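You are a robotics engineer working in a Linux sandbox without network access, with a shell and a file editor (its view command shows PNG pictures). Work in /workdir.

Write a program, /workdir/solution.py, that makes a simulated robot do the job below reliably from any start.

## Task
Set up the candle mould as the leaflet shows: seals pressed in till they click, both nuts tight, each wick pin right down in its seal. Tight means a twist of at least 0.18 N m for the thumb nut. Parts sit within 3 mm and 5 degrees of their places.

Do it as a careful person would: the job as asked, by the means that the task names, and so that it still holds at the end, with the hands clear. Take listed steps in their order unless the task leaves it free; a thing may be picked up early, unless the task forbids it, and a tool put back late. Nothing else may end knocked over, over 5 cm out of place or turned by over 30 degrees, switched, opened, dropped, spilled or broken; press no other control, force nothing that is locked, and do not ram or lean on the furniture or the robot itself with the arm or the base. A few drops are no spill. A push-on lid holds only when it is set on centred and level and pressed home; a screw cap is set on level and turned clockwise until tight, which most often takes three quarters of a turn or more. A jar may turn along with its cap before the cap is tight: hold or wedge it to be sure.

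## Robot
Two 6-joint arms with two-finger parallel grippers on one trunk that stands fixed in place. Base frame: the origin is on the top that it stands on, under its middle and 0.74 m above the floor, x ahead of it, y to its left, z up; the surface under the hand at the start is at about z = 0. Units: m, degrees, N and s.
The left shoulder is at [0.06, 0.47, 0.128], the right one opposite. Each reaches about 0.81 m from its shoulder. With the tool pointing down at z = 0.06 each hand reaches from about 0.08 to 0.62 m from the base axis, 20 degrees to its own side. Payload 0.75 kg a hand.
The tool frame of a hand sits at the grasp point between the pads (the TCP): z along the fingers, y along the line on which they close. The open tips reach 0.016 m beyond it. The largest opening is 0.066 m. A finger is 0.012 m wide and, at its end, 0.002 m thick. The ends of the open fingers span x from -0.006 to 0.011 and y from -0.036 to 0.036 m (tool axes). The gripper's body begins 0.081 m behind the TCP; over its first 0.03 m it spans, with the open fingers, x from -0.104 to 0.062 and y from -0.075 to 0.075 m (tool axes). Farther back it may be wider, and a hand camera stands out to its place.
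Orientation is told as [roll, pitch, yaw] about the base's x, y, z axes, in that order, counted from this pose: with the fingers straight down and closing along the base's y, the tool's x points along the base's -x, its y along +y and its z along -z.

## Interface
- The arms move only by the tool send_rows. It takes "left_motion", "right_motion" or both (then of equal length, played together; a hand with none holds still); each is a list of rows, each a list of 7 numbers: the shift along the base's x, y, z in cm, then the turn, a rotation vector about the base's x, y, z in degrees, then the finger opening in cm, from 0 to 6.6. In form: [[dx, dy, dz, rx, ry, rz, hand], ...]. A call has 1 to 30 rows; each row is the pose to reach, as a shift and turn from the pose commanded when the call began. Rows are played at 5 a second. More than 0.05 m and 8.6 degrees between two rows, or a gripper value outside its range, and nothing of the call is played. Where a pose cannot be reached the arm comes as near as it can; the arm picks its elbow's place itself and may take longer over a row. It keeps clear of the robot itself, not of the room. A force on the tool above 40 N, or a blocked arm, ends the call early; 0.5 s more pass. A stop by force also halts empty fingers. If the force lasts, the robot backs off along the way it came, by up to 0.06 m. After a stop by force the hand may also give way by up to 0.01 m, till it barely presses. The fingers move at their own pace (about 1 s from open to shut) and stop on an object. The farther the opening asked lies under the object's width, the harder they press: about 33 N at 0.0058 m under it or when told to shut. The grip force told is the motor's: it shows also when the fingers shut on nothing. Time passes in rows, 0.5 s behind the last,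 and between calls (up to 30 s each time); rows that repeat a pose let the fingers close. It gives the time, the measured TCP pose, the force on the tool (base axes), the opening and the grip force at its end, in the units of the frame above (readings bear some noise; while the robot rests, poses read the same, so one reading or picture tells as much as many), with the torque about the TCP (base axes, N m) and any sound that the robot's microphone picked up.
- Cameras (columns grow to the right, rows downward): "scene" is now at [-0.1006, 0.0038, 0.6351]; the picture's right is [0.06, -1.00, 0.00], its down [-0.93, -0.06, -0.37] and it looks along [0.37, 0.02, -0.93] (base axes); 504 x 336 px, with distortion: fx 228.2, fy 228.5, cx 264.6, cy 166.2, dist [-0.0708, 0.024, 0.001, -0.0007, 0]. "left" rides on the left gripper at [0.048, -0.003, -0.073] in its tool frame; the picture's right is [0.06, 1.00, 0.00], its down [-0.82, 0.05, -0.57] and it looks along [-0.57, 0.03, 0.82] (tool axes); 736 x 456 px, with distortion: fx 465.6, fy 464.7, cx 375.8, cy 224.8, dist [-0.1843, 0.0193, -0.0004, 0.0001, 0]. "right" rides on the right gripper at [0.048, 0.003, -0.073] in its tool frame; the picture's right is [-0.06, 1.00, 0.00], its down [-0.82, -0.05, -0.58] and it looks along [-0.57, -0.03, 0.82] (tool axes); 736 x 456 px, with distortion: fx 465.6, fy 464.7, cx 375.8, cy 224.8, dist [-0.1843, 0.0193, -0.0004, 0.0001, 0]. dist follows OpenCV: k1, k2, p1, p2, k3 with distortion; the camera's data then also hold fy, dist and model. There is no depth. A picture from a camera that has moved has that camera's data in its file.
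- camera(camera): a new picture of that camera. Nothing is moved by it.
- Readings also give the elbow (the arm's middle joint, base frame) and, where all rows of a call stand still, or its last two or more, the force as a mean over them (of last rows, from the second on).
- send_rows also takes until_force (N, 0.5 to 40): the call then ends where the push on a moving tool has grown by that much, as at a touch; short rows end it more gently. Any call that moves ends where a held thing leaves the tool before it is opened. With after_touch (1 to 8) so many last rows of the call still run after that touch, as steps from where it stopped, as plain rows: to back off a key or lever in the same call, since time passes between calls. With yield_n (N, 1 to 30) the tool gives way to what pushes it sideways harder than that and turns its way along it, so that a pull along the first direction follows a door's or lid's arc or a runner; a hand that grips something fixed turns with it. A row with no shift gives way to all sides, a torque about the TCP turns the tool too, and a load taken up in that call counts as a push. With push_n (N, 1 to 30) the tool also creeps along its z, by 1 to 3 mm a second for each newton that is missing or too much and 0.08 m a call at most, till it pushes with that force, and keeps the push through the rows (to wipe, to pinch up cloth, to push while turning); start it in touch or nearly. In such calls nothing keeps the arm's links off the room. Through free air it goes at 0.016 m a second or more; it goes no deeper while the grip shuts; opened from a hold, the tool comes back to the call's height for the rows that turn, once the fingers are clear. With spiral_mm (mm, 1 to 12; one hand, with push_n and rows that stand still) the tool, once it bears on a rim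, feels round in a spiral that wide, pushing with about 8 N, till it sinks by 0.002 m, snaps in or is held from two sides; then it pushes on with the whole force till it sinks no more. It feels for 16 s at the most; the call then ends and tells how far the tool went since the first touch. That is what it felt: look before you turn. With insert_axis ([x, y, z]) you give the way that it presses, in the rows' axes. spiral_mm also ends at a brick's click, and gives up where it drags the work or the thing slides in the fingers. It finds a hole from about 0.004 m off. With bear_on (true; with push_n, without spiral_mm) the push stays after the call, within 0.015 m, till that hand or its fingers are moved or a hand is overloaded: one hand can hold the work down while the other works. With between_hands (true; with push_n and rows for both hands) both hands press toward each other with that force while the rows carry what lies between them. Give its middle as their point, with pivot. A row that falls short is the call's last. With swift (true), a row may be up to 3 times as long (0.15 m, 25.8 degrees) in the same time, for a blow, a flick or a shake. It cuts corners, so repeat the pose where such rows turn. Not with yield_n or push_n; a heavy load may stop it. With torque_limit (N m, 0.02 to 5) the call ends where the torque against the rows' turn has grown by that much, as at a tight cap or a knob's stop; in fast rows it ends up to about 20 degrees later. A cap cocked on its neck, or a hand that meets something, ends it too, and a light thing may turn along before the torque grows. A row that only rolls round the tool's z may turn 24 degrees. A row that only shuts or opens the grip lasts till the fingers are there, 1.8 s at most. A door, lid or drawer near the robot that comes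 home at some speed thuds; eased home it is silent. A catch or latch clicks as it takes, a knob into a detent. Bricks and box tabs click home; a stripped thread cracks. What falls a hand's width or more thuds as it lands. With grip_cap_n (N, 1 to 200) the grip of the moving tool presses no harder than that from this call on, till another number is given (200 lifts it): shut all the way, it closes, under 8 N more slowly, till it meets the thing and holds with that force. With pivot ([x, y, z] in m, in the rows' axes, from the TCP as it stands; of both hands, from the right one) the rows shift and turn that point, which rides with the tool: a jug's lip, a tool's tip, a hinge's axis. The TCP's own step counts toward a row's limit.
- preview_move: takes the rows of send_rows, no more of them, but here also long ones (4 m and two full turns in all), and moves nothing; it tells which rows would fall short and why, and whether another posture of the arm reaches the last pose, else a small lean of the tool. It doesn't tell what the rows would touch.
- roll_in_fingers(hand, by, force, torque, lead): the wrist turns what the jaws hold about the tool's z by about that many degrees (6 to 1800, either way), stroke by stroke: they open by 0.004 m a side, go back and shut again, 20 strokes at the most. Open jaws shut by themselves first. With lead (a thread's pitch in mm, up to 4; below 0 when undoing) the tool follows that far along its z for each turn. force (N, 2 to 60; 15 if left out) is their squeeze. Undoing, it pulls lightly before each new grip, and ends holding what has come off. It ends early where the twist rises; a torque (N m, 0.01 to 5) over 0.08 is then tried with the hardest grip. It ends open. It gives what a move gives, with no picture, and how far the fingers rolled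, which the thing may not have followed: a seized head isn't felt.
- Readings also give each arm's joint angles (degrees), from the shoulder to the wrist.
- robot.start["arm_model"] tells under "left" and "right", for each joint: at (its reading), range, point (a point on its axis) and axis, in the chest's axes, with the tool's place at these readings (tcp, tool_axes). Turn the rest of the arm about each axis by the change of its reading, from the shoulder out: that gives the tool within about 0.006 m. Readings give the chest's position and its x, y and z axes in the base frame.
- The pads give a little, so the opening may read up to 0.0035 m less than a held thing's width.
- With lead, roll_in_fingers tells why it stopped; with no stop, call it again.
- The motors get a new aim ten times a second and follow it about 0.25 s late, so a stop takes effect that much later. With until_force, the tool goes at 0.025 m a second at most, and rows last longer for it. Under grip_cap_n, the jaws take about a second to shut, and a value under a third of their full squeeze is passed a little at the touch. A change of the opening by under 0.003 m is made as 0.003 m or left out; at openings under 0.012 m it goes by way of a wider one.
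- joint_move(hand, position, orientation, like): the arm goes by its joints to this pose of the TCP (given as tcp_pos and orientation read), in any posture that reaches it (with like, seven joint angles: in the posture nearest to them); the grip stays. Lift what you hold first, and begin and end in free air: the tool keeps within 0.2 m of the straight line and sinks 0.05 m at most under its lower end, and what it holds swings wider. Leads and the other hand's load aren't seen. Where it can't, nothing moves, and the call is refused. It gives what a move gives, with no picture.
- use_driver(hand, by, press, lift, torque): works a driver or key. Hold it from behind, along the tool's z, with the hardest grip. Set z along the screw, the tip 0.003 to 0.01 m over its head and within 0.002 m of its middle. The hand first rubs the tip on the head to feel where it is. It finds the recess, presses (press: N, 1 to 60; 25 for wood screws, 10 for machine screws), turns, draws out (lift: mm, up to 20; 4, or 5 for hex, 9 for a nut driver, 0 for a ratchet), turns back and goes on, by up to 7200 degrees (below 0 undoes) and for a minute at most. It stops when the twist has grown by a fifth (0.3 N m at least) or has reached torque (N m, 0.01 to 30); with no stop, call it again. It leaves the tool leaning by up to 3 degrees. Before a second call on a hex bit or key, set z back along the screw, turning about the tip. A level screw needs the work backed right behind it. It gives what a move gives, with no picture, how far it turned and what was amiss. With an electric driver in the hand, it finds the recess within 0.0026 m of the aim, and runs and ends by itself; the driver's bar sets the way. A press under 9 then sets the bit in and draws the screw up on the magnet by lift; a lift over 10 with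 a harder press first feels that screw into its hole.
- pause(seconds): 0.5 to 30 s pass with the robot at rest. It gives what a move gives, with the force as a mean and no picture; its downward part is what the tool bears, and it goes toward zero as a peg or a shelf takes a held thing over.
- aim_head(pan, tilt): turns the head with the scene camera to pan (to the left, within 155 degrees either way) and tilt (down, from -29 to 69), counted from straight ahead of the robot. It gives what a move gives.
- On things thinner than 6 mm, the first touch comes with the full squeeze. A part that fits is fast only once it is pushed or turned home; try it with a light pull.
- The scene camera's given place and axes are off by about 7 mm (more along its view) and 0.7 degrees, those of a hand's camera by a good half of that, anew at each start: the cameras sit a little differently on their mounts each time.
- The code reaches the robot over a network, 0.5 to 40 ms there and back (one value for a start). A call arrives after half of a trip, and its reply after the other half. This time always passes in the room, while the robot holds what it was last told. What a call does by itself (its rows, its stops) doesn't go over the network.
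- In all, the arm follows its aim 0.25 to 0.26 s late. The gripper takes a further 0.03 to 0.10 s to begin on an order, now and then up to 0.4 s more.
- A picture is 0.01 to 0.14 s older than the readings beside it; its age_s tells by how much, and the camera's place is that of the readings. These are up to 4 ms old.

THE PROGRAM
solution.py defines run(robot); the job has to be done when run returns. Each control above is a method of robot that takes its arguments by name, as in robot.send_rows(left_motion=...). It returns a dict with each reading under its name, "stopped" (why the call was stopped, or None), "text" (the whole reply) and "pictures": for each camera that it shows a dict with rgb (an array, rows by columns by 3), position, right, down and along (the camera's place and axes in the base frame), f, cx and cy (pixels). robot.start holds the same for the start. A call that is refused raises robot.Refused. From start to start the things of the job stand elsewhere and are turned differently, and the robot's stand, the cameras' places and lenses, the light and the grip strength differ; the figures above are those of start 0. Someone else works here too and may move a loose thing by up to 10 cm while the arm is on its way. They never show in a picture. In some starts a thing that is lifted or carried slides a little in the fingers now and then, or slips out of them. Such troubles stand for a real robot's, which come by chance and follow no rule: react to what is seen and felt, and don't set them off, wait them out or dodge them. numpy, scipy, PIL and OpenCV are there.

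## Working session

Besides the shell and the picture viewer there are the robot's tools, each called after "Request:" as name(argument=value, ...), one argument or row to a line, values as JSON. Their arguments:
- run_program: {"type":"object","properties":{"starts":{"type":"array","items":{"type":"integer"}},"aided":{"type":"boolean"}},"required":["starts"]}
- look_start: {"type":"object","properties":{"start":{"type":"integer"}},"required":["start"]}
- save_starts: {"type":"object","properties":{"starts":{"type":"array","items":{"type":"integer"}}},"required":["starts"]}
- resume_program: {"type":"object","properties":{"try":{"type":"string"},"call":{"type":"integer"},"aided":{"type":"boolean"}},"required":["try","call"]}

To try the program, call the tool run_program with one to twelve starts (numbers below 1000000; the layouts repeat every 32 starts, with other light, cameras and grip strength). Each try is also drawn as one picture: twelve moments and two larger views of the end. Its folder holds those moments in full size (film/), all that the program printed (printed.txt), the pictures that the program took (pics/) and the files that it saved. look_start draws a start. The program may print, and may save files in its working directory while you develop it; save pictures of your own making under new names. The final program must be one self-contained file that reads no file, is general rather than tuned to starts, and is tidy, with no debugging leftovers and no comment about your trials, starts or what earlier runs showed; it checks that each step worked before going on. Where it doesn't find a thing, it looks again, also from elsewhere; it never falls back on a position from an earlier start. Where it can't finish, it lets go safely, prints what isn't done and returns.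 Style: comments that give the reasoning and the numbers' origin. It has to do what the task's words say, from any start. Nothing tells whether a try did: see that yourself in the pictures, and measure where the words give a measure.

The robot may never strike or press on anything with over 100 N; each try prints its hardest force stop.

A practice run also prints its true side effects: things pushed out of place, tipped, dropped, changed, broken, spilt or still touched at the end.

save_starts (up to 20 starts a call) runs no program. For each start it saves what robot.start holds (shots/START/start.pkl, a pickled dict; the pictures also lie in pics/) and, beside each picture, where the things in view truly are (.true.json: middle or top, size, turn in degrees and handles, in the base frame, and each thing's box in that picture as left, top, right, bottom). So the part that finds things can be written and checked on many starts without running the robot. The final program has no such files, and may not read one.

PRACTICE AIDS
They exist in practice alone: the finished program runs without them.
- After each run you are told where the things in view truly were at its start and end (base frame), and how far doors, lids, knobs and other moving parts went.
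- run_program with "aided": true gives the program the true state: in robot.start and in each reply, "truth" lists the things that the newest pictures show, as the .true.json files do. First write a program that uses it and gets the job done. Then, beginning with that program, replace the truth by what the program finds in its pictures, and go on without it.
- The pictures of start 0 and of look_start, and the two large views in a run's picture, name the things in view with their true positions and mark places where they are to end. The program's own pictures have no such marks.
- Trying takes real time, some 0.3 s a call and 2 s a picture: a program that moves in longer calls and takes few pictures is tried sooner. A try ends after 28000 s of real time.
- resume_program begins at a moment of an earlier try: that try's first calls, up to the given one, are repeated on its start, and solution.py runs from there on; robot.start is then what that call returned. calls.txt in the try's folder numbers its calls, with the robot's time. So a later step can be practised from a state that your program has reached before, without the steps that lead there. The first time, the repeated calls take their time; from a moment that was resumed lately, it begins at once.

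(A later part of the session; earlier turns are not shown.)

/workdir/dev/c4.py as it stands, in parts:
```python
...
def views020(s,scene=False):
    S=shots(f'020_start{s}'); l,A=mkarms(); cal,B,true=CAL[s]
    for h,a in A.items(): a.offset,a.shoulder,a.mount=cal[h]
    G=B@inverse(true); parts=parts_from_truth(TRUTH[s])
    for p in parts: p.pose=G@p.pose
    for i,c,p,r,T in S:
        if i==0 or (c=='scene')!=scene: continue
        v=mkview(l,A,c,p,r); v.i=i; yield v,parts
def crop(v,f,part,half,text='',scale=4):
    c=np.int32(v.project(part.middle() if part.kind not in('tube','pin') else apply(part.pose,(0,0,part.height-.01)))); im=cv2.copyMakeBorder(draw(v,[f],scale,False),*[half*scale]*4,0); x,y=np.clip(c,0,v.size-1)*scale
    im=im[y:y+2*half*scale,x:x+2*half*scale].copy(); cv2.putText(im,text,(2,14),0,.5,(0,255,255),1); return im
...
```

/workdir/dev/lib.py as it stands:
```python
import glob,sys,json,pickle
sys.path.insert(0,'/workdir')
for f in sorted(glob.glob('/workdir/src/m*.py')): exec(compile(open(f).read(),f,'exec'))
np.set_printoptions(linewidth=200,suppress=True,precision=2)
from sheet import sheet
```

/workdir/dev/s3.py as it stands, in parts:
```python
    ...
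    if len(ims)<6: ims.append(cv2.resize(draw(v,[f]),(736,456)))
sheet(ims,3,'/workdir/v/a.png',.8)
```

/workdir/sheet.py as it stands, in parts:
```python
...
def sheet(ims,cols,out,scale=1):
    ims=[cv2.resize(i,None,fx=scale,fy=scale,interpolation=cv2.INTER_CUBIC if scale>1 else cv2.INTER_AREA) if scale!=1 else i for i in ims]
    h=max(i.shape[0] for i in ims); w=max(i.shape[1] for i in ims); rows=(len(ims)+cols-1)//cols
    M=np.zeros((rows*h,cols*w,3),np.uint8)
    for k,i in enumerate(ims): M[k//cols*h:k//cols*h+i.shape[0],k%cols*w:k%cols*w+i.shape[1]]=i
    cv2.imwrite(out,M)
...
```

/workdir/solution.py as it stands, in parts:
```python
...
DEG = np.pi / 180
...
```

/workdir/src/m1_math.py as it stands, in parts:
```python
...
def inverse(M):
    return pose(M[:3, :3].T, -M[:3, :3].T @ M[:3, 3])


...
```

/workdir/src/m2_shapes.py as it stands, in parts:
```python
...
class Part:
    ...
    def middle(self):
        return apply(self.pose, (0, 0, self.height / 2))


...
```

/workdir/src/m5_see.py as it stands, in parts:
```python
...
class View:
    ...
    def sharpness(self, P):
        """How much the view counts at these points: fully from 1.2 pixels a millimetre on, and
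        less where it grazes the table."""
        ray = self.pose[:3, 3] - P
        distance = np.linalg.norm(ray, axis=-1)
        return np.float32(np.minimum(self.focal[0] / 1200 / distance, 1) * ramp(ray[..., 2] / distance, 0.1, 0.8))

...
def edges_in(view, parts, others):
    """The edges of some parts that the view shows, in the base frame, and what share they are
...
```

```bash
cd /workdir/dev; cat > s4.py <<'E'
from s1 import *
ims=[]
for s in (30,8,14,0,20):
  V=list(views020(s)); truth=V[0][1]; V=[v for v,_ in V]
  sc=next(views020(s,True))[0]; b=[p for p in truth if p.kind=='base'][0]
  f=Fit(sc,edges_in(sc,[b],[])[0],sc.pose,np.array([.007,.007,.012]+[.7*DEG]*3),(.025,.025,0,0,0,0)); sc.pose=inverse(f.motion)@sc.pose; sc.slack=.008
  for p in truth:
    if p.kind!='tube': continue
    for v in [sc]+V:
        E,share=edges_in(v,[p],truth)
        if share<.6 or v.sharpness(p.middle())<.1: continue
        sp=np.array([v.slack,v.slack,0,0,0,0]); f=Fit(v,E,p.pose,sp+1e-5,sp)
        k=8 if v is sc else 2
        if v is sc or f.support<.8: ims.append(crop(v,f,p,96//k,'%d/%d %.2f w%.1f'%(s,v.i,f.support,v.sharpness(p.middle())),k))
sheet(ims[:50],10,'/workdir/v/a.png')
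E
python3 s4.py
```

```text
(no output)
```

View /workdir/v/a.png

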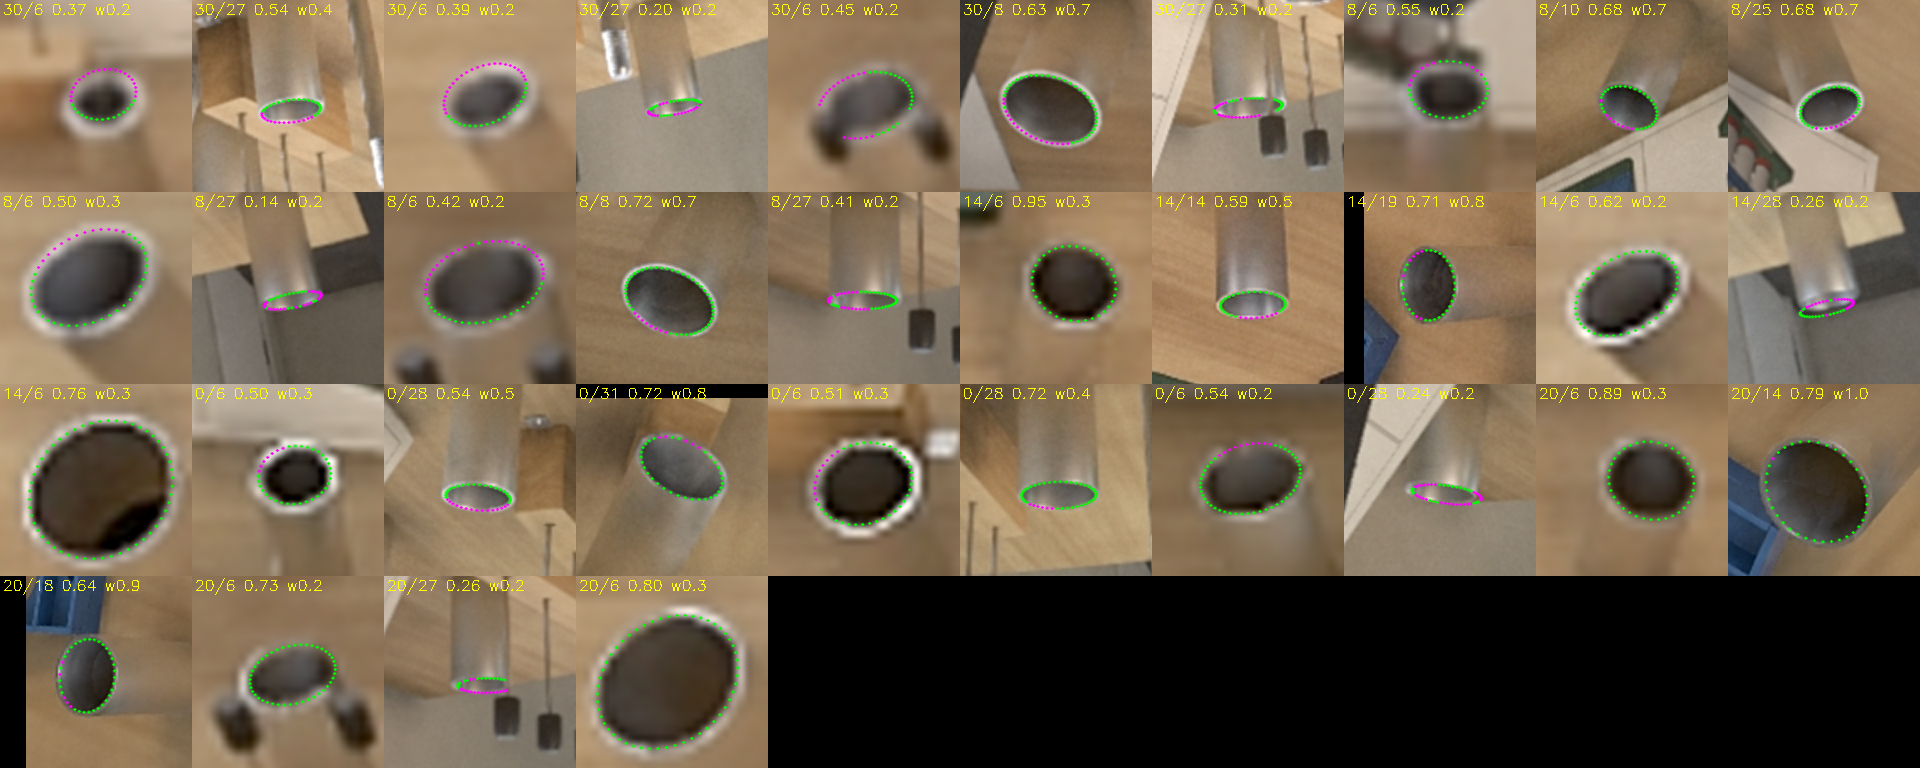

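```bash
cd /workdir && wc -l src/*.py && cat src/m1_math.py src/m2_shapes.py
```

```text
  172 src/m1_math.py
  254 src/m2_shapes.py
  204 src/m3_arm.py
   73 src/m4_plan.py
  306 src/m5_see.py
  110 src/m6_eyes.py
  118 src/m7_search.py
 1237 total
import copy
import heapq
import itertools

import cv2
import numpy as np
from scipy.linalg import block_diag
from scipy.spatial import ConvexHull
from scipy.spatial.transform import Rotation

MM = 1e-3
DEG = np.pi / 180
NOTE = lambda *a: None  # DEV


class Trouble(Exception):
    """A step did not work; the caller may try it again."""


# ---------------------------------------------------------------------------
# Poses: 4 x 4 matrices, metres and radians
# ---------------------------------------------------------------------------

def pose(R=np.eye(3), p=(0, 0, 0)):
    M = np.eye(4)
    M[:3, :3], M[:3, 3] = R, p
    return M


def inverse(M):
    return pose(M[:3, :3].T, -M[:3, :3].T @ M[:3, 3])


def turn(w):
    return cv2.Rodrigues(np.asarray(w, float))[0]


def turn_of(R):
    return Rotation.from_matrix(R).as_rotvec()


def twist(x):
    return pose(turn(x[3:6]), x[:3])


def untwist(M):
    return np.r_[M[:3, 3], turn_of(M[:3, :3])]


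def about_x(a):
    c, s = np.cos(a), np.sin(a)
    return np.array([[1, 0, 0], [0, c, -s], [0, s, c]])


def about_y(a):
    c, s = np.cos(a), np.sin(a)
    return np.array([[c, 0, s], [0, 1, 0], [-s, 0, c]])


def about_z(a):
    c, s = np.cos(a), np.sin(a)
    return np.array([[c, -s, 0], [s, c, 0], [0, 0, 1]])


def apply(M, P):
    return np.asarray(P) @ M[:3, :3].T + M[:3, 3]


def shifted(M, d):
    return pose(M[:3, :3], M[:3, 3] + d)


def raised(M, h):
    return shifted(M, (0, 0, h))


def nudged(M, x):
    """M shifted by x[:3] and turned by x[3:] about its own origin, both in the outer axes."""
    return pose(turn(x[3:6]) @ M[:3, :3], M[:3, 3] + x[:3])


def gap(M, goal):
    """The nudge that takes M to goal."""
    return np.r_[goal[:3, 3] - M[:3, 3], turn_of(goal[:3, :3] @ M[:3, :3].T)]


def upright(x, y, yaw=0.0, z=0.0):
    return pose(about_z(yaw), (x, y, z))


def yaw_of(M):
    return np.arctan2(M[1, 0], M[0, 0])


def tilt_of(M):
    return np.arccos(np.clip(M[2, 2], -1, 1))


def norm(v):
    return float(np.linalg.norm(v))


def wrap(a):
    return (a + np.pi) % (2 * np.pi) - np.pi


# ---------------------------------------------------------------------------
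# Arm geometry, read off robot.start["arm_model"]
# ---------------------------------------------------------------------------

FINGERS_DOWN = np.diag([-1.0, 1.0, -1.0])
SHOULDER = {"left": np.array([0.06, 0.47, 0.128]), "right": np.array([0.06, -0.47, 0.128])}
UPPER_ARM = np.array([0.05955, 0, 0.3])
FOREARM, HAND = 0.3, 0.1997
# The joints turn about z, y, y, z, y, z. These are the left arm's ranges as planned with; the
# right arm's mirror them. preview_move refuses the waist beyond 77 degrees inward and 64
# outward. The elbow is kept from straightening and the wrist bent one way, off their
# singular poses.
JOINT_RANGE = np.array([(-75.5, 62), (-62, 66), (33, 157), (-125, 125), (16, 120), (-167, 167)]) * DEG


def skeleton(shoulder, q):
    """Points on the six joint axes, the axes, and the tool pose, given the shoulder's pose."""
    R, p, points, axes = shoulder[:3, :3], shoulder[:3, 3], [], []
    for j, link in enumerate([None, None, UPPER_ARM, None, (0, 0, FOREARM), None]):
        if link is not None:
            p = p + R @ link
        roll = j in (0, 3, 5)
        points.append(p)
        axes.append(R[:, 2 if roll else 1])
        R = R @ (about_z if roll else about_y)(q[j])
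    return np.array(points), np.array(axes), pose(R, p + HAND * R[:, 2])


def forward(shoulder, q):
    return skeleton(shoulder, q)[2]


def jacobian(shoulder, q, at=None):
    points, axes, tool = skeleton(shoulder, q)
    at = tool[:3, 3] if at is None else at
    return np.hstack([np.cross(axes, at - points), axes]).T


def joints_for(shoulder, M):
    """The elbow-up, wrist-bent joint angles for a tool pose; None beyond the arm's length."""
    M = inverse(shoulder) @ M
    d = M[:3, 3] - HAND * M[:3, 2]
    upper, crook = norm(UPPER_ARM), np.arctan2(UPPER_ARM[0], UPPER_ARM[2])
    c = (d @ d - upper ** 2 - FOREARM ** 2) / (2 * upper * FOREARM)
    if abs(c) > 1:
        return None
    bend = np.arccos(c)
    waist = np.arctan2(d[1], d[0])
    lift = (np.arctan2(np.hypot(d[0], d[1]), d[2]) - crook
            - np.arctan2(FOREARM * np.sin(bend), upper + FOREARM * c))
    elbow = bend + crook
    W = (about_z(waist) @ about_y(lift + elbow)).T @ M[:3, :3]
    return np.array([waist, lift, elbow, np.arctan2(W[1, 2], W[0, 2]),
                     np.arccos(np.clip(W[2, 2], -1, 1)), np.arctan2(W[2, 1], -W[2, 0])])


def leeway(hand, q):
    """How far each joint is from the nearer end of its range."""
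    q = q if hand == "left" else q * (-1, 1, 1, -1, 1, -1)
    return np.minimum(q - JOINT_RANGE[:, 0], JOINT_RANGE[:, 1] - q)


def leaning(azimuth, lean):
    """Tool axes with the fingers closing level. The camera looks toward azimuth; a positive
    lean swings the fingers that way (camera below), a negative one back (camera on top)."""
    return about_z(azimuth) @ about_y(-lean) @ FINGERS_DOWN
# ---------------------------------------------------------------------------
# The kit. Sizes were measured in close-up pictures. A part's frame has its origin
# in the middle of its underside, z up, and x from the small mould to the large one.
# ---------------------------------------------------------------------------

SIZES = ("small", "medium", "large")
SOCKET_X = np.array([-56.1, -7.05, 50]) * MM
TUBE_R = np.array([16, 20, 24]) * MM
POST_X, POST_R, POST_TOP = 98 * MM, 4 * MM, 152 * MM
BASE_TOP = 16 * MM
FLANGE = 15 * MM
# Height of each part's underside in the finished mould.
SEAT_Z = {"seal": 15 * MM, "tube": 31 * MM, "pan": 101 * MM, "bridge": 123 * MM,
          "nut": 139 * MM, "pin": 26 * MM}


class Cylinder:
    def __init__(self, r, z0, z1, x=0.0):
        self.r, self.z0, self.z1, self.x = r, z0, z1, x

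    def ring(self, r, z, n):
        a = np.arange(n) * 2 * np.pi / n
        return np.c_[self.x + r * np.cos(a), r * np.sin(a), np.full(n, z)]

    def corners(self):
        return np.vstack([self.ring(self.r, z, 12) for z in (self.z0, self.z1)])

    def loop(self):
        """Points round the side, seen from above, and their outward normals."""
        P = self.ring(self.r, 0, int(self.r / (0.5 * MM)) + 8)
        return P, (P - (self.x, 0, 0)) / self.r

    def balls(self, step):
        """Rows of x, y, z, radius that cover the surface; a rod is a string of beads."""
        if self.r < 5 * MM:
            z = np.arange(self.z1 - self.r / 2, self.z0, -4 * MM)
            return np.c_[np.full(len(z), self.x), 0 * z, z, np.full(len(z), self.r)]
        rings = [(self.r, z) for z in np.arange(self.z1, self.z0, -step)]
        rings += [(r, self.z1) for r in np.arange(self.r - step, 0, -step)]
        P = np.vstack([self.ring(r, z, int(2 * np.pi * r / step) + 3) for r, z in rings])
        return np.c_[P, np.zeros(len(P))]

    def contains(self, P, grow):
        return ((np.hypot(P[:, 0] - self.x, P[:, 1]) < self.r + grow)
                & (P[:, 2] > self.z0 - grow) & (P[:, 2] < self.z1 + grow))

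    def hides(self, P, eye, grow):
        """Which sight lines from the points P to the eye pass through the solid."""
        d, o = eye - P + 1e-12, P[:, :2] - (self.x, 0)
        a, b = (d[:, :2] ** 2).sum(1), (o * d[:, :2]).sum(1)
        disc = b * b - a * ((o * o).sum(1) - (self.r + grow) ** 2)
        root = np.sqrt(np.maximum(disc, 0))
        ta, tb = (self.z0 - grow - P[:, 2]) / d[:, 2], (self.z1 + grow - P[:, 2]) / d[:, 2]
        enter = np.maximum(np.maximum((-b - root) / a, np.minimum(ta, tb)), 0)
        leave = np.minimum(np.minimum((-b + root) / a, np.maximum(ta, tb)), 1)
        return (disc > 0) & (leave > enter)


class Box:
    def __init__(self, x, y, z, corner=1.5):
        """Ranges in millimetres, and how far the upright edges are rounded."""
        self.lo, self.hi = np.array([x, y, z], float).T * MM
        self.z0, self.z1, self.corner = self.lo[2], self.hi[2], corner * MM

    def loop(self):
        P, out = [], []
        for along, across in ((0, 1), (1, 0)):
            a, b = self.lo[along] + self.corner, self.hi[along] - self.corner
            t = np.linspace(a, b, min(int((b - a) / (3 * MM)) + 3, 36))
            for level, sign in ((self.lo[across], -1), (self.hi[across], 1)):
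                P.append(np.outer(t, np.eye(3)[along]) + level * np.eye(3)[across])
                out.append(np.tile(sign * np.eye(3)[across], (len(t), 1)))
        return np.vstack(P), np.vstack(out)

    def corners(self):
        return np.array(list(itertools.product(*zip(self.lo, self.hi))))

    def balls(self, step):
        axes = [np.linspace(a, b, int((b - a) / step) + 2) for a, b in zip(self.lo, self.hi)]
        P = np.array(list(itertools.product(*axes)))
        P = P[((P[:, :2] == self.lo[:2]).any(1) | (P == self.hi).any(1))]
        return np.c_[P, np.zeros(len(P))]

    def contains(self, P, grow):
        return ((P > self.lo - grow) & (P < self.hi + grow)).all(1)

    def hides(self, P, eye, grow):
        d = eye - P + 1e-12
        ta, tb = (self.lo - grow - P) / d, (self.hi + grow - P) / d
        return np.minimum(np.maximum(ta, tb).min(1), 1) > np.maximum(np.minimum(ta, tb).max(1), 0)


def solids_of(kind, r):
    if kind == "seal":
        return [Cylinder(r + 1 * MM, 0, FLANGE), Cylinder(r - 2.3 * MM, FLANGE, 27 * MM)]
    if kind == "tube":
        return [Cylinder(r, 0, 75 * MM)]
    if kind == "base":
        return [Box((-115.4, 115.4), (-40.2, 40.2), (0, BASE_TOP / MM), 8)] + [
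            Cylinder(POST_R, BASE_TOP, POST_TOP, s * POST_X) for s in (-1, 1)]
    return {"pan": [Box((-111, 111), (-29, 29), (0, 22))],
            "bridge": [Box((-110.8, 110.8), (-9, 9), (0, 16))],
            "nut": [Cylinder(14 * MM, 0, 16 * MM)],
            "pin": [Cylinder(1.5 * MM, 0, 113 * MM), Cylinder(7 * MM, 113 * MM, 133 * MM)],
            "block": [Box((-68, 68), (-15, 15), (0, 38))],
            # The leaflet with its prop; its frame leans with it, in the middle of its lower edge.
            "leaflet": [Box((-212, 212), (0, 165), (0, 308))]}[kind]


def planes_of(points):
    return np.unique(np.round(ConvexHull(points).equations, 6), axis=0)


class Part:
    def __init__(self, kind, size=None, at=None):
        self.kind, self.size, self.pose = kind, size, at
        self.r = TUBE_R[size] if kind in ("seal", "tube") else None
        self.name = f"{SIZES[size]} {kind}" if self.r else kind
        self.round = kind in ("seal", "tube", "nut", "pin")
        self.solids = solids_of(kind, self.r)
        self.balls = np.vstack([s.balls((18 if kind == "leaflet" else 7) * MM) for s in self.solids])
        self.corners = np.vstack([s.corners() for s in self.solids])
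        self.height = self.corners[:, 2].max()
        self.placed = self.held = False
        self.squash = 1.0

    def middle(self):
        return apply(self.pose, (0, 0, self.height / 2))


# ---------------------------------------------------------------------------
# Clearance
# ---------------------------------------------------------------------------

# The gripper as convex pieces in the tool frame, drawn round it in pictures that the other
# hand took. A finger is given for the +y side, with y counted from its pad.
def finger_piece(*levels):
    return MM * np.array([(x, y, z) for xs, ys, z in levels for x in xs for y in ys], float)


FINGER_TIP = finger_piece(((-4, 9), (0, 3), 16), ((-6, 10), (6,), 9), ((-15, 16), (0, 13), -8))
FINGER = finger_piece(((-15, 16), (0, 13), -8), ((-29, 29), (3,), -41), ((-20, 20), (26,), -37),
                      ((-29, 29), (4, 26), -68))
GRIPPER_BODY = [Box((-28, 22), (-75, 75), (-96, -68)).corners(),       # rail
                Box((-40, 22), (-25, 25), (-190, -96)).corners(),      # motors
                Box((22, 62), (-11, 11), (-92, -70)).corners(),        # hand camera
                Box((-104, -40), (-23, 23), (-137, -90)).corners()]    # bracket opposite
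OPEN = 66 * MM
AMPLE = 40 * MM


class Body:
    """What rides on the wrist: the gripper at some opening and perhaps a held part."""
    cache = {}

    def __init__(self, opening, held=None, grasp=None):
        key = round(opening / MM)
        if key not in self.cache:
            pieces = [(piece + (0, key * MM / 2, 0)) * (1, side, 1)
                      for piece in (FINGER_TIP, FINGER) for side in (1, -1)] + GRIPPER_BODY
            self.cache[key] = pieces, [planes_of(p) for p in pieces]
        pieces, planes = self.cache[key]
        if held is not None:
            load = [apply(inverse(grasp), s.corners()) for s in held.solids]
            pieces, planes = pieces + load, planes + [planes_of(p) for p in load]
        self.corners, self.planes = np.vstack(pieces), np.vstack(planes).astype(np.float32)
        self.starts = np.cumsum([0] + [len(p) for p in planes[:-1]])
        self.lo, self.hi = self.corners.min(0) - AMPLE, self.corners.max(0) + AMPLE


class Room:
    """The table and everything on it, as a cloud of small balls."""

    def __init__(self, parts, extra=()):
        clouds = [np.c_[apply(p.pose, p.balls[:, :3]), p.balls[:, 3]] for p in parts]
        # The robot's own camera pole and arm bases. The controller refuses poses near them,
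        # so they are drawn generously.
        z = np.arange(0, 0.7, 0.015)
        clouds.append(np.c_[-0.02 - 0.1 * z, 0 * z, z, np.where(z < 0.03, 0.06, 0.045)])
        for shoulder in SHOULDER.values():
            foot = Cylinder(0.11, 0, 0.025).balls(0.015)
            clouds += [foot + (*shoulder[:2], 0, 0.005), [(*shoulder[:2], 0.06, 0.075)]]
        balls = np.vstack(clouds + list(extra))
        self.centres, self.radii = balls[:, :3].T.astype(np.float32), balls[:, 3].astype(np.float32)
        self.tall = balls[balls[:, 2] + balls[:, 3] > 0.07][::2]

    def clearance(self, arm, q, body):
        """Smallest gap between the arm and the room, counted up to AMPLE."""
        points, _, tool = skeleton(arm.shoulder, q)
        least = min(AMPLE, apply(tool, body.corners)[:, 2].min())
        back = inverse(tool).astype(np.float32)
        local = back[:3, :3] @ self.centres + back[:3, 3:]
        near = ((local + self.radii > body.lo[:, None]) & (local - self.radii < body.hi[:, None])).all(0)
        if near.any():
            d = body.planes[:, :3] @ local[:, near] + body.planes[:, 3:]
            d = np.min([piece.max(0) for piece in np.split(d, body.starts[1:])], axis=0)
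            least = min(least, (d - self.radii[near]).min())
        # The forearm, as a capsule of 4 cm from elbow to wrist.
        elbow, along = points[2], points[4] - points[2]
        rel = self.tall[:, :3] - elbow
        rel -= np.clip(rel @ along / (along @ along), 0, 1)[:, None] * along
        return float(min(least, (np.sqrt((rel * rel).sum(1)) - self.tall[:, 3]).min() - 0.04))

    def passable(self, arm, a, b, body, margin):
        """Whether the straight way in joint space keeps the margin. Each step is no longer
        than the gap just found allows."""
        sweep = np.abs(b - a) @ (0.7, 0.7, 0.55, 0.3, 0.3, 0.14) + 1e-9
        s = 0.0
        while s < 1:
            free = self.clearance(arm, a + s * (b - a), body)
            if free < margin:
                return False
            s += max(free - margin / 2, 3 * MM) / sweep
        return True

    def route(self, arm, start, goal, body, margin=18 * MM):
        """Joint waypoints from start to goal: the shortest way over a small road map of poses
        above and behind both ends. Ends that are themselves tight are left and entered with
        a margin to match."""
        nodes = [start, goal]
        for q in (start, goal):
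            M = arm.tool(q)
            inward = arm.shoulder[:3, 3] - M[:3, 3]
            inward = np.r_[inward[:2], 0] / norm(inward[:2])
            for up, back in itertools.product((0.03, 0.07, 0.13, 0.2), (0, 0.05, 0.12)):
                for way in (inward, np.array([-1.0, 0, 0]))[:2 if back else 1]:
                    nodes.append(arm.reach(shifted(M, way * back + (0, 0, up))))
            for roll in (q[5], (start[5] + goal[5]) / 2):
                nodes.append(np.r_[q[0], np.array([-20, 90, 0, 100]) * DEG, roll])
        nodes = [q for q in nodes if q is not None]
        free = [self.clearance(arm, q, body) for q in nodes]
        places = [arm.tool(q)[:3, 3] for q in nodes]
        queue, reached = [(0.0, 0.0, [0])], set()
        length = lambda i, j: norm(places[i] - places[j]) + 0.05 * np.abs(nodes[i] - nodes[j]).max()
        while queue:
            _, cost, path = heapq.heappop(queue)
            j = path[-1]
            if j in reached:
                continue
            if len(path) > 1:
                i = path[-2]
                need = min(margin, min(free[i], free[j]) - 2 * MM)
                if need < margin - 2 * MM and length(i, j) > 0.15:
                    continue
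                if not self.passable(arm, nodes[i], nodes[j], body, need):
                    continue
            if j == 1:
                return [nodes[k] for k in path]
            reached.add(j)
            for k in range(1, len(nodes)):
                if k not in reached and (k == 1 or free[k] > margin):
                    step = cost + length(j, k) + 0.02
                    heapq.heappush(queue, (step + length(k, 1), step, path + [k]))
        return None
```

```bash
cd /workdir && cat src/m3_arm.py src/m4_plan.py
```

```text
# ---------------------------------------------------------------------------
# Moving an arm
# ---------------------------------------------------------------------------

# Joint stiffness in N m per radian, from the torque read against the lag while pressing.
STIFFNESS = np.array([80, 240, 240, 60, 80, 25])


def dead_band(shoulder, q):
    """How far a joint's aim has to lie from the joint before it moves down (row 0) or up
    (row 1). The band's middle and width grow with the weight on the joint; the factors
    (degrees, degrees per N m) were fitted to slow steps all over the workspace."""
    points, axes, tool = skeleton(shoulder, q)
    masses = [(1, 0.79, (points[1] + 2 * points[2]) / 3),
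              (2, 0.73, points[2] + 0.62 * (points[4] - points[2])),
              (4, 0.72, apply(tool, (-0.007, 0, -0.104)))]
    load = sum((np.arange(6) <= last) * (axes * np.cross(centre - points, (0, 0, -9.81 * mass))).sum(1)
               for last, mass, centre in masses)
    middle = -load * (0, 0.145, 0.135, 0.65, 0.25, 0)
    half = (0.14, 0.19, 0.08, 0.1, 0.16, 0.1) + np.abs(load) * (0, 0.087, 0.09, 0, 0, 0)
    return np.array([middle - half, middle + half]) * DEG


class Arm:
    """All poses and joint angles here are true ones: readings plus the offsets found by
    calibration. Only `aim`, the pose last commanded, is in the controller's terms."""

    def __init__(self, link, hand):
        self.link, self.hand = link, hand
        self.nominal = self.shoulder = pose(p=SHOULDER[hand])
        self.offset = np.zeros(6)
        self.learnt = np.zeros((2, 6))
        self.opening = OPEN
        self.aim = None

    def read(self, name):
        return self.link.latest[f"{self.hand}_{name}"]

    def q_read(self):
        R = Rotation.from_euler("xyz", self.read("orientation"), degrees=True).as_matrix()
        return joints_for(self.nominal, pose(R @ FINGERS_DOWN, self.read("tcp_pos")))

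    def q(self):
        return self.q_read() + self.offset

    def tool(self, q=None):
        return forward(self.shoulder, self.q() if q is None else q)

    def reach(self, M):
        """Joint angles for a tool pose, or None if they are out of range."""
        q = joints_for(self.shoulder, M)
        return q if q is not None and leeway(self.hand, q - self.offset).min() > 0 else None

    def band(self, q):
        return dead_band(self.shoulder, q) + self.learnt

    def take_charge(self, q=None):
        """Rows count from the commanded pose, which no reading tells. A joint move sets it."""
        q = self.q() if q is None else q
        aim = q - self.offset + self.band(q).mean(0)
        M = forward(self.nominal, aim)
        angles = Rotation.from_matrix(M[:3, :3] @ FINGERS_DOWN).as_euler("xyz", degrees=True)
        self.link.call("joint_move", hand=self.hand, position=M[:3, 3].tolist(),
                       orientation=angles.tolist())
        self.aim = aim

    def play(self, aims, **options):
        """Sends joint aims as rows. Returns False if the robot did not get through them."""
        if self.aim is None:
            # The last call was cut short, which leaves the command about where the arm is.
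            start = self.q_read()
        else:
            start = self.aim
        # send_rows refuses steps over 5 cm or 8.6 degrees (24 for a pure roll); those are split.
        steps = []
        for a, b in zip([start] + aims, aims):
            d = gap(forward(self.nominal, a), forward(self.nominal, b))
            widest = 23 * DEG if np.allclose(a[:5], b[:5]) else 8 * DEG
            n = int(max(norm(d[:3]) / 0.047, norm(d[3:]) / widest)) + 1
            steps += [a + (b - a) * k / n for k in range(1, n + 1)]
        # Twenty rows turn less than half a circle, so their rotation vectors do not wrap.
        for k in range(0, len(steps), 20):
            origin = forward(self.nominal, start)
            shifts = [gap(origin, forward(self.nominal, a)) for a in steps[k:k + 20]]
            rows = [[*(s[:3] * 100).tolist(), *(s[3:] / DEG).tolist(), self.opening * 100] for s in shifts]
            reply = self.link.call("send_rows", **{f"{self.hand}_motion": rows}, **options)
            if reply["stopped"] or any("out of reach" in key for key in reply):
                self.aim = None
                return False
            start = steps[k:k + 20][-1]
        if self.aim is not None:
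            self.aim = start
        return True

    def lag(self):
        return self.band(self.q()).mean(0) if self.aim is None else self.aim - self.q_read()

    def follow(self, path, push=None, hold=1, **options):
        """Goes through the joint angles in path, one a row. Each joint's aim leads it by the
        edge of its dead band. push holds a joint torque for each row, made by aiming beyond."""
        before = here = self.q()
        low, high = self.band(here)
        lag = np.clip(self.lag(), low, high)
        heading, aims = np.zeros(6), []
        for k, q in enumerate(path):
            moving = np.abs(q - here) > 0.03 * DEG
            heading = np.where(moving, np.sign(q - here), heading)
            here = np.where(moving, q, here)
            spring = 0 if push is None else push[k] / STIFFNESS
            side = np.where(np.abs(spring) > 0.05 * DEG, np.sign(spring), heading)
            low, high = self.band(q)
            aims.append(q - self.offset + spring + np.where(side > 0, high, np.where(side < 0, low, lag)))
        done = self.play(aims + aims[-1:] * hold, **options)
        self.link.note("follow", self.hand, before, np.array(path), heading, self.q(), self.lag(), self.learnt.copy(), push is None)  # DEV
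        return done, heading * (np.abs(self.q() - before) > 0.02 * DEG)

    def move(self, path):
        """follow in free air, where what is left of the lag tells the dead band's edge."""
        done, heading = self.follow(path)
        if not done:
            raise Trouble(f"the {self.hand} arm was stopped")
        miss = self.lag() - self.band(self.q())
        for row, way in enumerate((-1, 1)):
            self.learnt[row] += 0.25 * np.clip(miss[row], -DEG, DEG) * (heading == way)

    def spaced(self, corners, pace):
        """Rows along a polyline in joint space, easing in and out at each corner. At pace 1
        a row is 4 cm or 7 degrees, just within the limits of send_rows."""
        path = []
        for a, b in zip(corners, corners[1:]):
            s = np.linspace(0, 1, 25)
            poses = [self.tool(a + t * (b - a)) for t in s]
            steps = [gap(m, n) for m, n in zip(poses, poses[1:])]
            cost = np.cumsum([0] + [max(norm(d[:3]) / 0.04, norm(d[3:]) / (7 * DEG), 1e-9) for d in steps])
            n = int(np.ceil(cost[-1] / pace)) + 1
            rate = np.minimum(np.minimum(np.arange(n) + 1, n - np.arange(n)) / 2, 1)
            path += [a + t * (b - a) for t in np.interp(np.cumsum(rate) / rate.sum() * cost[-1], cost, s)]
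        return path

    def travel(self, corners, pace=1.0):
        if self.aim is None:
            self.take_charge()
        self.move(self.spaced(corners, pace))

    def line(self, goal, step, start=None):
        """Joint angles along the straight way to a tool pose, `step` metres apart."""
        start = self.tool() if start is None else start
        d = gap(start, goal)
        n = int(max(norm(d[:3]) / step, norm(d[3:]) / (5 * DEG))) + 1
        path = [joints_for(self.shoulder, nudged(start, d * k / n)) for k in range(1, n + 1)]
        if any(q is None for q in path):
            raise Trouble(f"out of the {self.hand} arm's reach")
        return path

    def glide(self, goal, step=10 * MM):
        self.move(self.line(goal, step))

    def settle(self, goal, spot=(0, 0, 0), within=0.5 * MM, tries=8):
        """Brings a spot, given in the tool frame, to where it is at the goal pose. Height and
        turn matter less, so the last millimetre is left to the joints that have little
        friction. Returns the level miss that remains."""
        for k in range(tries + 1):
            q, now = self.q(), self.tool()
            at = apply(now, spot)
            miss = np.r_[apply(goal, spot) - at, gap(now, goal)[3:]]
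            level = norm(miss[:2])
            if k == tries or (level < within and abs(miss[2]) < 2.5 * within and norm(miss[3:]) < 1200 * within * DEG):
                self.link.note("settle", self.hand, k, miss)  # DEV
                return level
            weight = np.array([1, 1, 0.5, 0.04, 0.04, 0.04])
            J = jacobian(self.shoulder, q, at) * weight[:, None]
            dislike = np.diag(np.array([0.02, 0.08, 0.04, 0.02, 0.005, 0.005]) ** 2) * (norm(miss[:3]) < 3 * MM)
            self.move([q + np.linalg.solve(J.T @ J + dislike + 1e-8 * np.eye(6), J.T @ (miss * weight))])

    def press(self, goal, force, step=2 * MM, hold=2):
        """Goes straight to goal and there builds up a force (a vector, N) by aiming beyond it
        as far as the soft joints yield under that force, so that it has no sideways part."""
        path = self.line(goal, step)
        torque = jacobian(self.shoulder, path[-1])[:3].T @ force
        ramp = int(norm(force) / 4) + 1
        push = [0 * torque] * len(path) + [torque * k / ramp for k in range(1, ramp + 1)]
        return self.follow(path + path[-1:] * ramp, push, hold)[0]

    def set_fingers(self, opening, **options):
        self.opening = float(np.clip(opening, 0, OPEN))
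        aim = self.q_read() if self.aim is None else self.aim
        self.play([aim] * 2, **options)


class Link:
    """The robot, with the newest readings kept at hand."""

    def __init__(self, robot):
        self.robot, self.latest, self.sounds = robot, robot.start, []
        self.note = getattr(robot, "note", lambda *a: None)  # DEV

    def call(self, name, **arguments):
        try:
            reply = getattr(self.robot, name)(**arguments)
        except self.robot.Refused as refusal:
            raise Trouble(f"{name} was refused: {refusal}") from refusal
        if "left_tcp_pos" in reply:
            self.latest = reply
        return reply
# ---------------------------------------------------------------------------
# Choosing a grip
# ---------------------------------------------------------------------------

# Where the pads bear on a thing, in the tool frame: on the fingers' middle line, 8 mm from the tips.
PINCH = np.array([2.5, 0, 8]) * MM


class Grip:
    """A way to hold a part: the tool's pose in the part's frame and the width between the pads."""

    def __init__(self, at, azimuth, lean, width, cost, spare=16 * MM):
        R = leaning(azimuth * DEG, lean * DEG)
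        self.pose = pose(R, np.array(at) * MM - R @ PINCH)
        self.lean, self.width, self.cost = lean, width, cost
        self.wide = min(OPEN, width + spare)
        self.loose = min(OPEN, width + 7 * MM)


def grips_of(part, relay=False):
    """Grips with the part standing upright. relay adds those that only serve to shift it."""
    if part.kind == "seal":
        return [Grip((0, 0, 24.5), 0, lean, 2 * part.r - 4.6 * MM, (lean / 50) ** 2)
                for lean in range(-50, 61, 10)]
    if part.kind == "tube":
        return [Grip((0, 0, 60), 0, lean, 2 * part.r, (lean / 50) ** 2) for lean in range(-50, 51, 10)]
    if part.kind == "nut":
        return [Grip((0, 0, 11.5), 0, lean, 28 * MM, (lean / 50) ** 2)
                for lean in (range(-30, 31, 10) if relay else [0])]
    if part.kind == "pin":
        return [Grip((0, 0, 122), 0, lean, 14 * MM, ((lean + 62) / 15) ** 2) for lean in (-70, -65, -60, -55)]
    width, z = (58 * MM, 13) if part.kind == "pan" else (18 * MM, 11.5)
    grips = [Grip((x, 0, z), azimuth, lean, width, (lean / 30) ** 2 + (x / 25) ** 2)
             for x in (range(-45, 46, 15) if relay else (-15, 0, 15))
             for azimuth in (0, 180) for lean in range(-40 if relay else -20, 41 if relay else 21, 10)]
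    if relay and part.kind == "pan":
        # Across one of the two end compartments, which lets the tool lean the other way.
        grips += [Grip((x, 0, 20), azimuth, lean, 26.5 * MM, 4 + (lean / 30) ** 2, 12 * MM)
                  for x in (-97.7, 97.7) for azimuth in (90, -90) for lean in range(-30, 31, 10)]
    return grips


class Station:
    """The arm at a part's place with a given grip: where it takes the part up or sets it down."""

    def __init__(self, arm, grip, part_pose, rise, cost):
        self.arm, self.grip, self.part_pose, self.rise, self.cost = arm, grip, part_pose, rise, cost
        self.tool = part_pose @ grip.pose


def stations(arm, grip, part, at, room, opening, rise, step=10):
    """The ways to bring this grip to a part at the pose `at`, coming straight down from `rise`
    above, the best first. A round part may be met from any side."""
    body, found = Body(opening), []
    comfort = np.array([3, 5, 15, 50, 20, 12]) * DEG
    for spin in range(0, 360, step) if part.round else [0]:
        spun = at @ pose(about_z(spin * DEG))
        tool = spun @ grip.pose
        low = arm.reach(tool)
        high = None if low is None else arm.reach(raised(tool, rise))
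        if high is None or np.abs(high - low).max() > 1:
            continue
        tight = room.clearance(arm, low, body)
        if tight < 1.5 * MM:
            continue
        # Being close from above is harmless, so the sideways gap is taken a little higher.
        side = room.clearance(arm, low + (high - low) * min(1, 12 * MM / rise), body)
        if side < 4 * MM:
            continue
        strain = np.maximum(1 - np.minimum(leeway(arm.hand, low), leeway(arm.hand, high)) / comfort, 0)
        cost = max(2 - side / (10 * MM), 0) ** 2 * 2 + max(1 - tight / (6 * MM), 0) + 2 * strain @ strain
        found.append(Station(arm, grip, spun, rise, cost + 0.05 * low[5] ** 2))
    return sorted(found, key=lambda s: s.cost)
```

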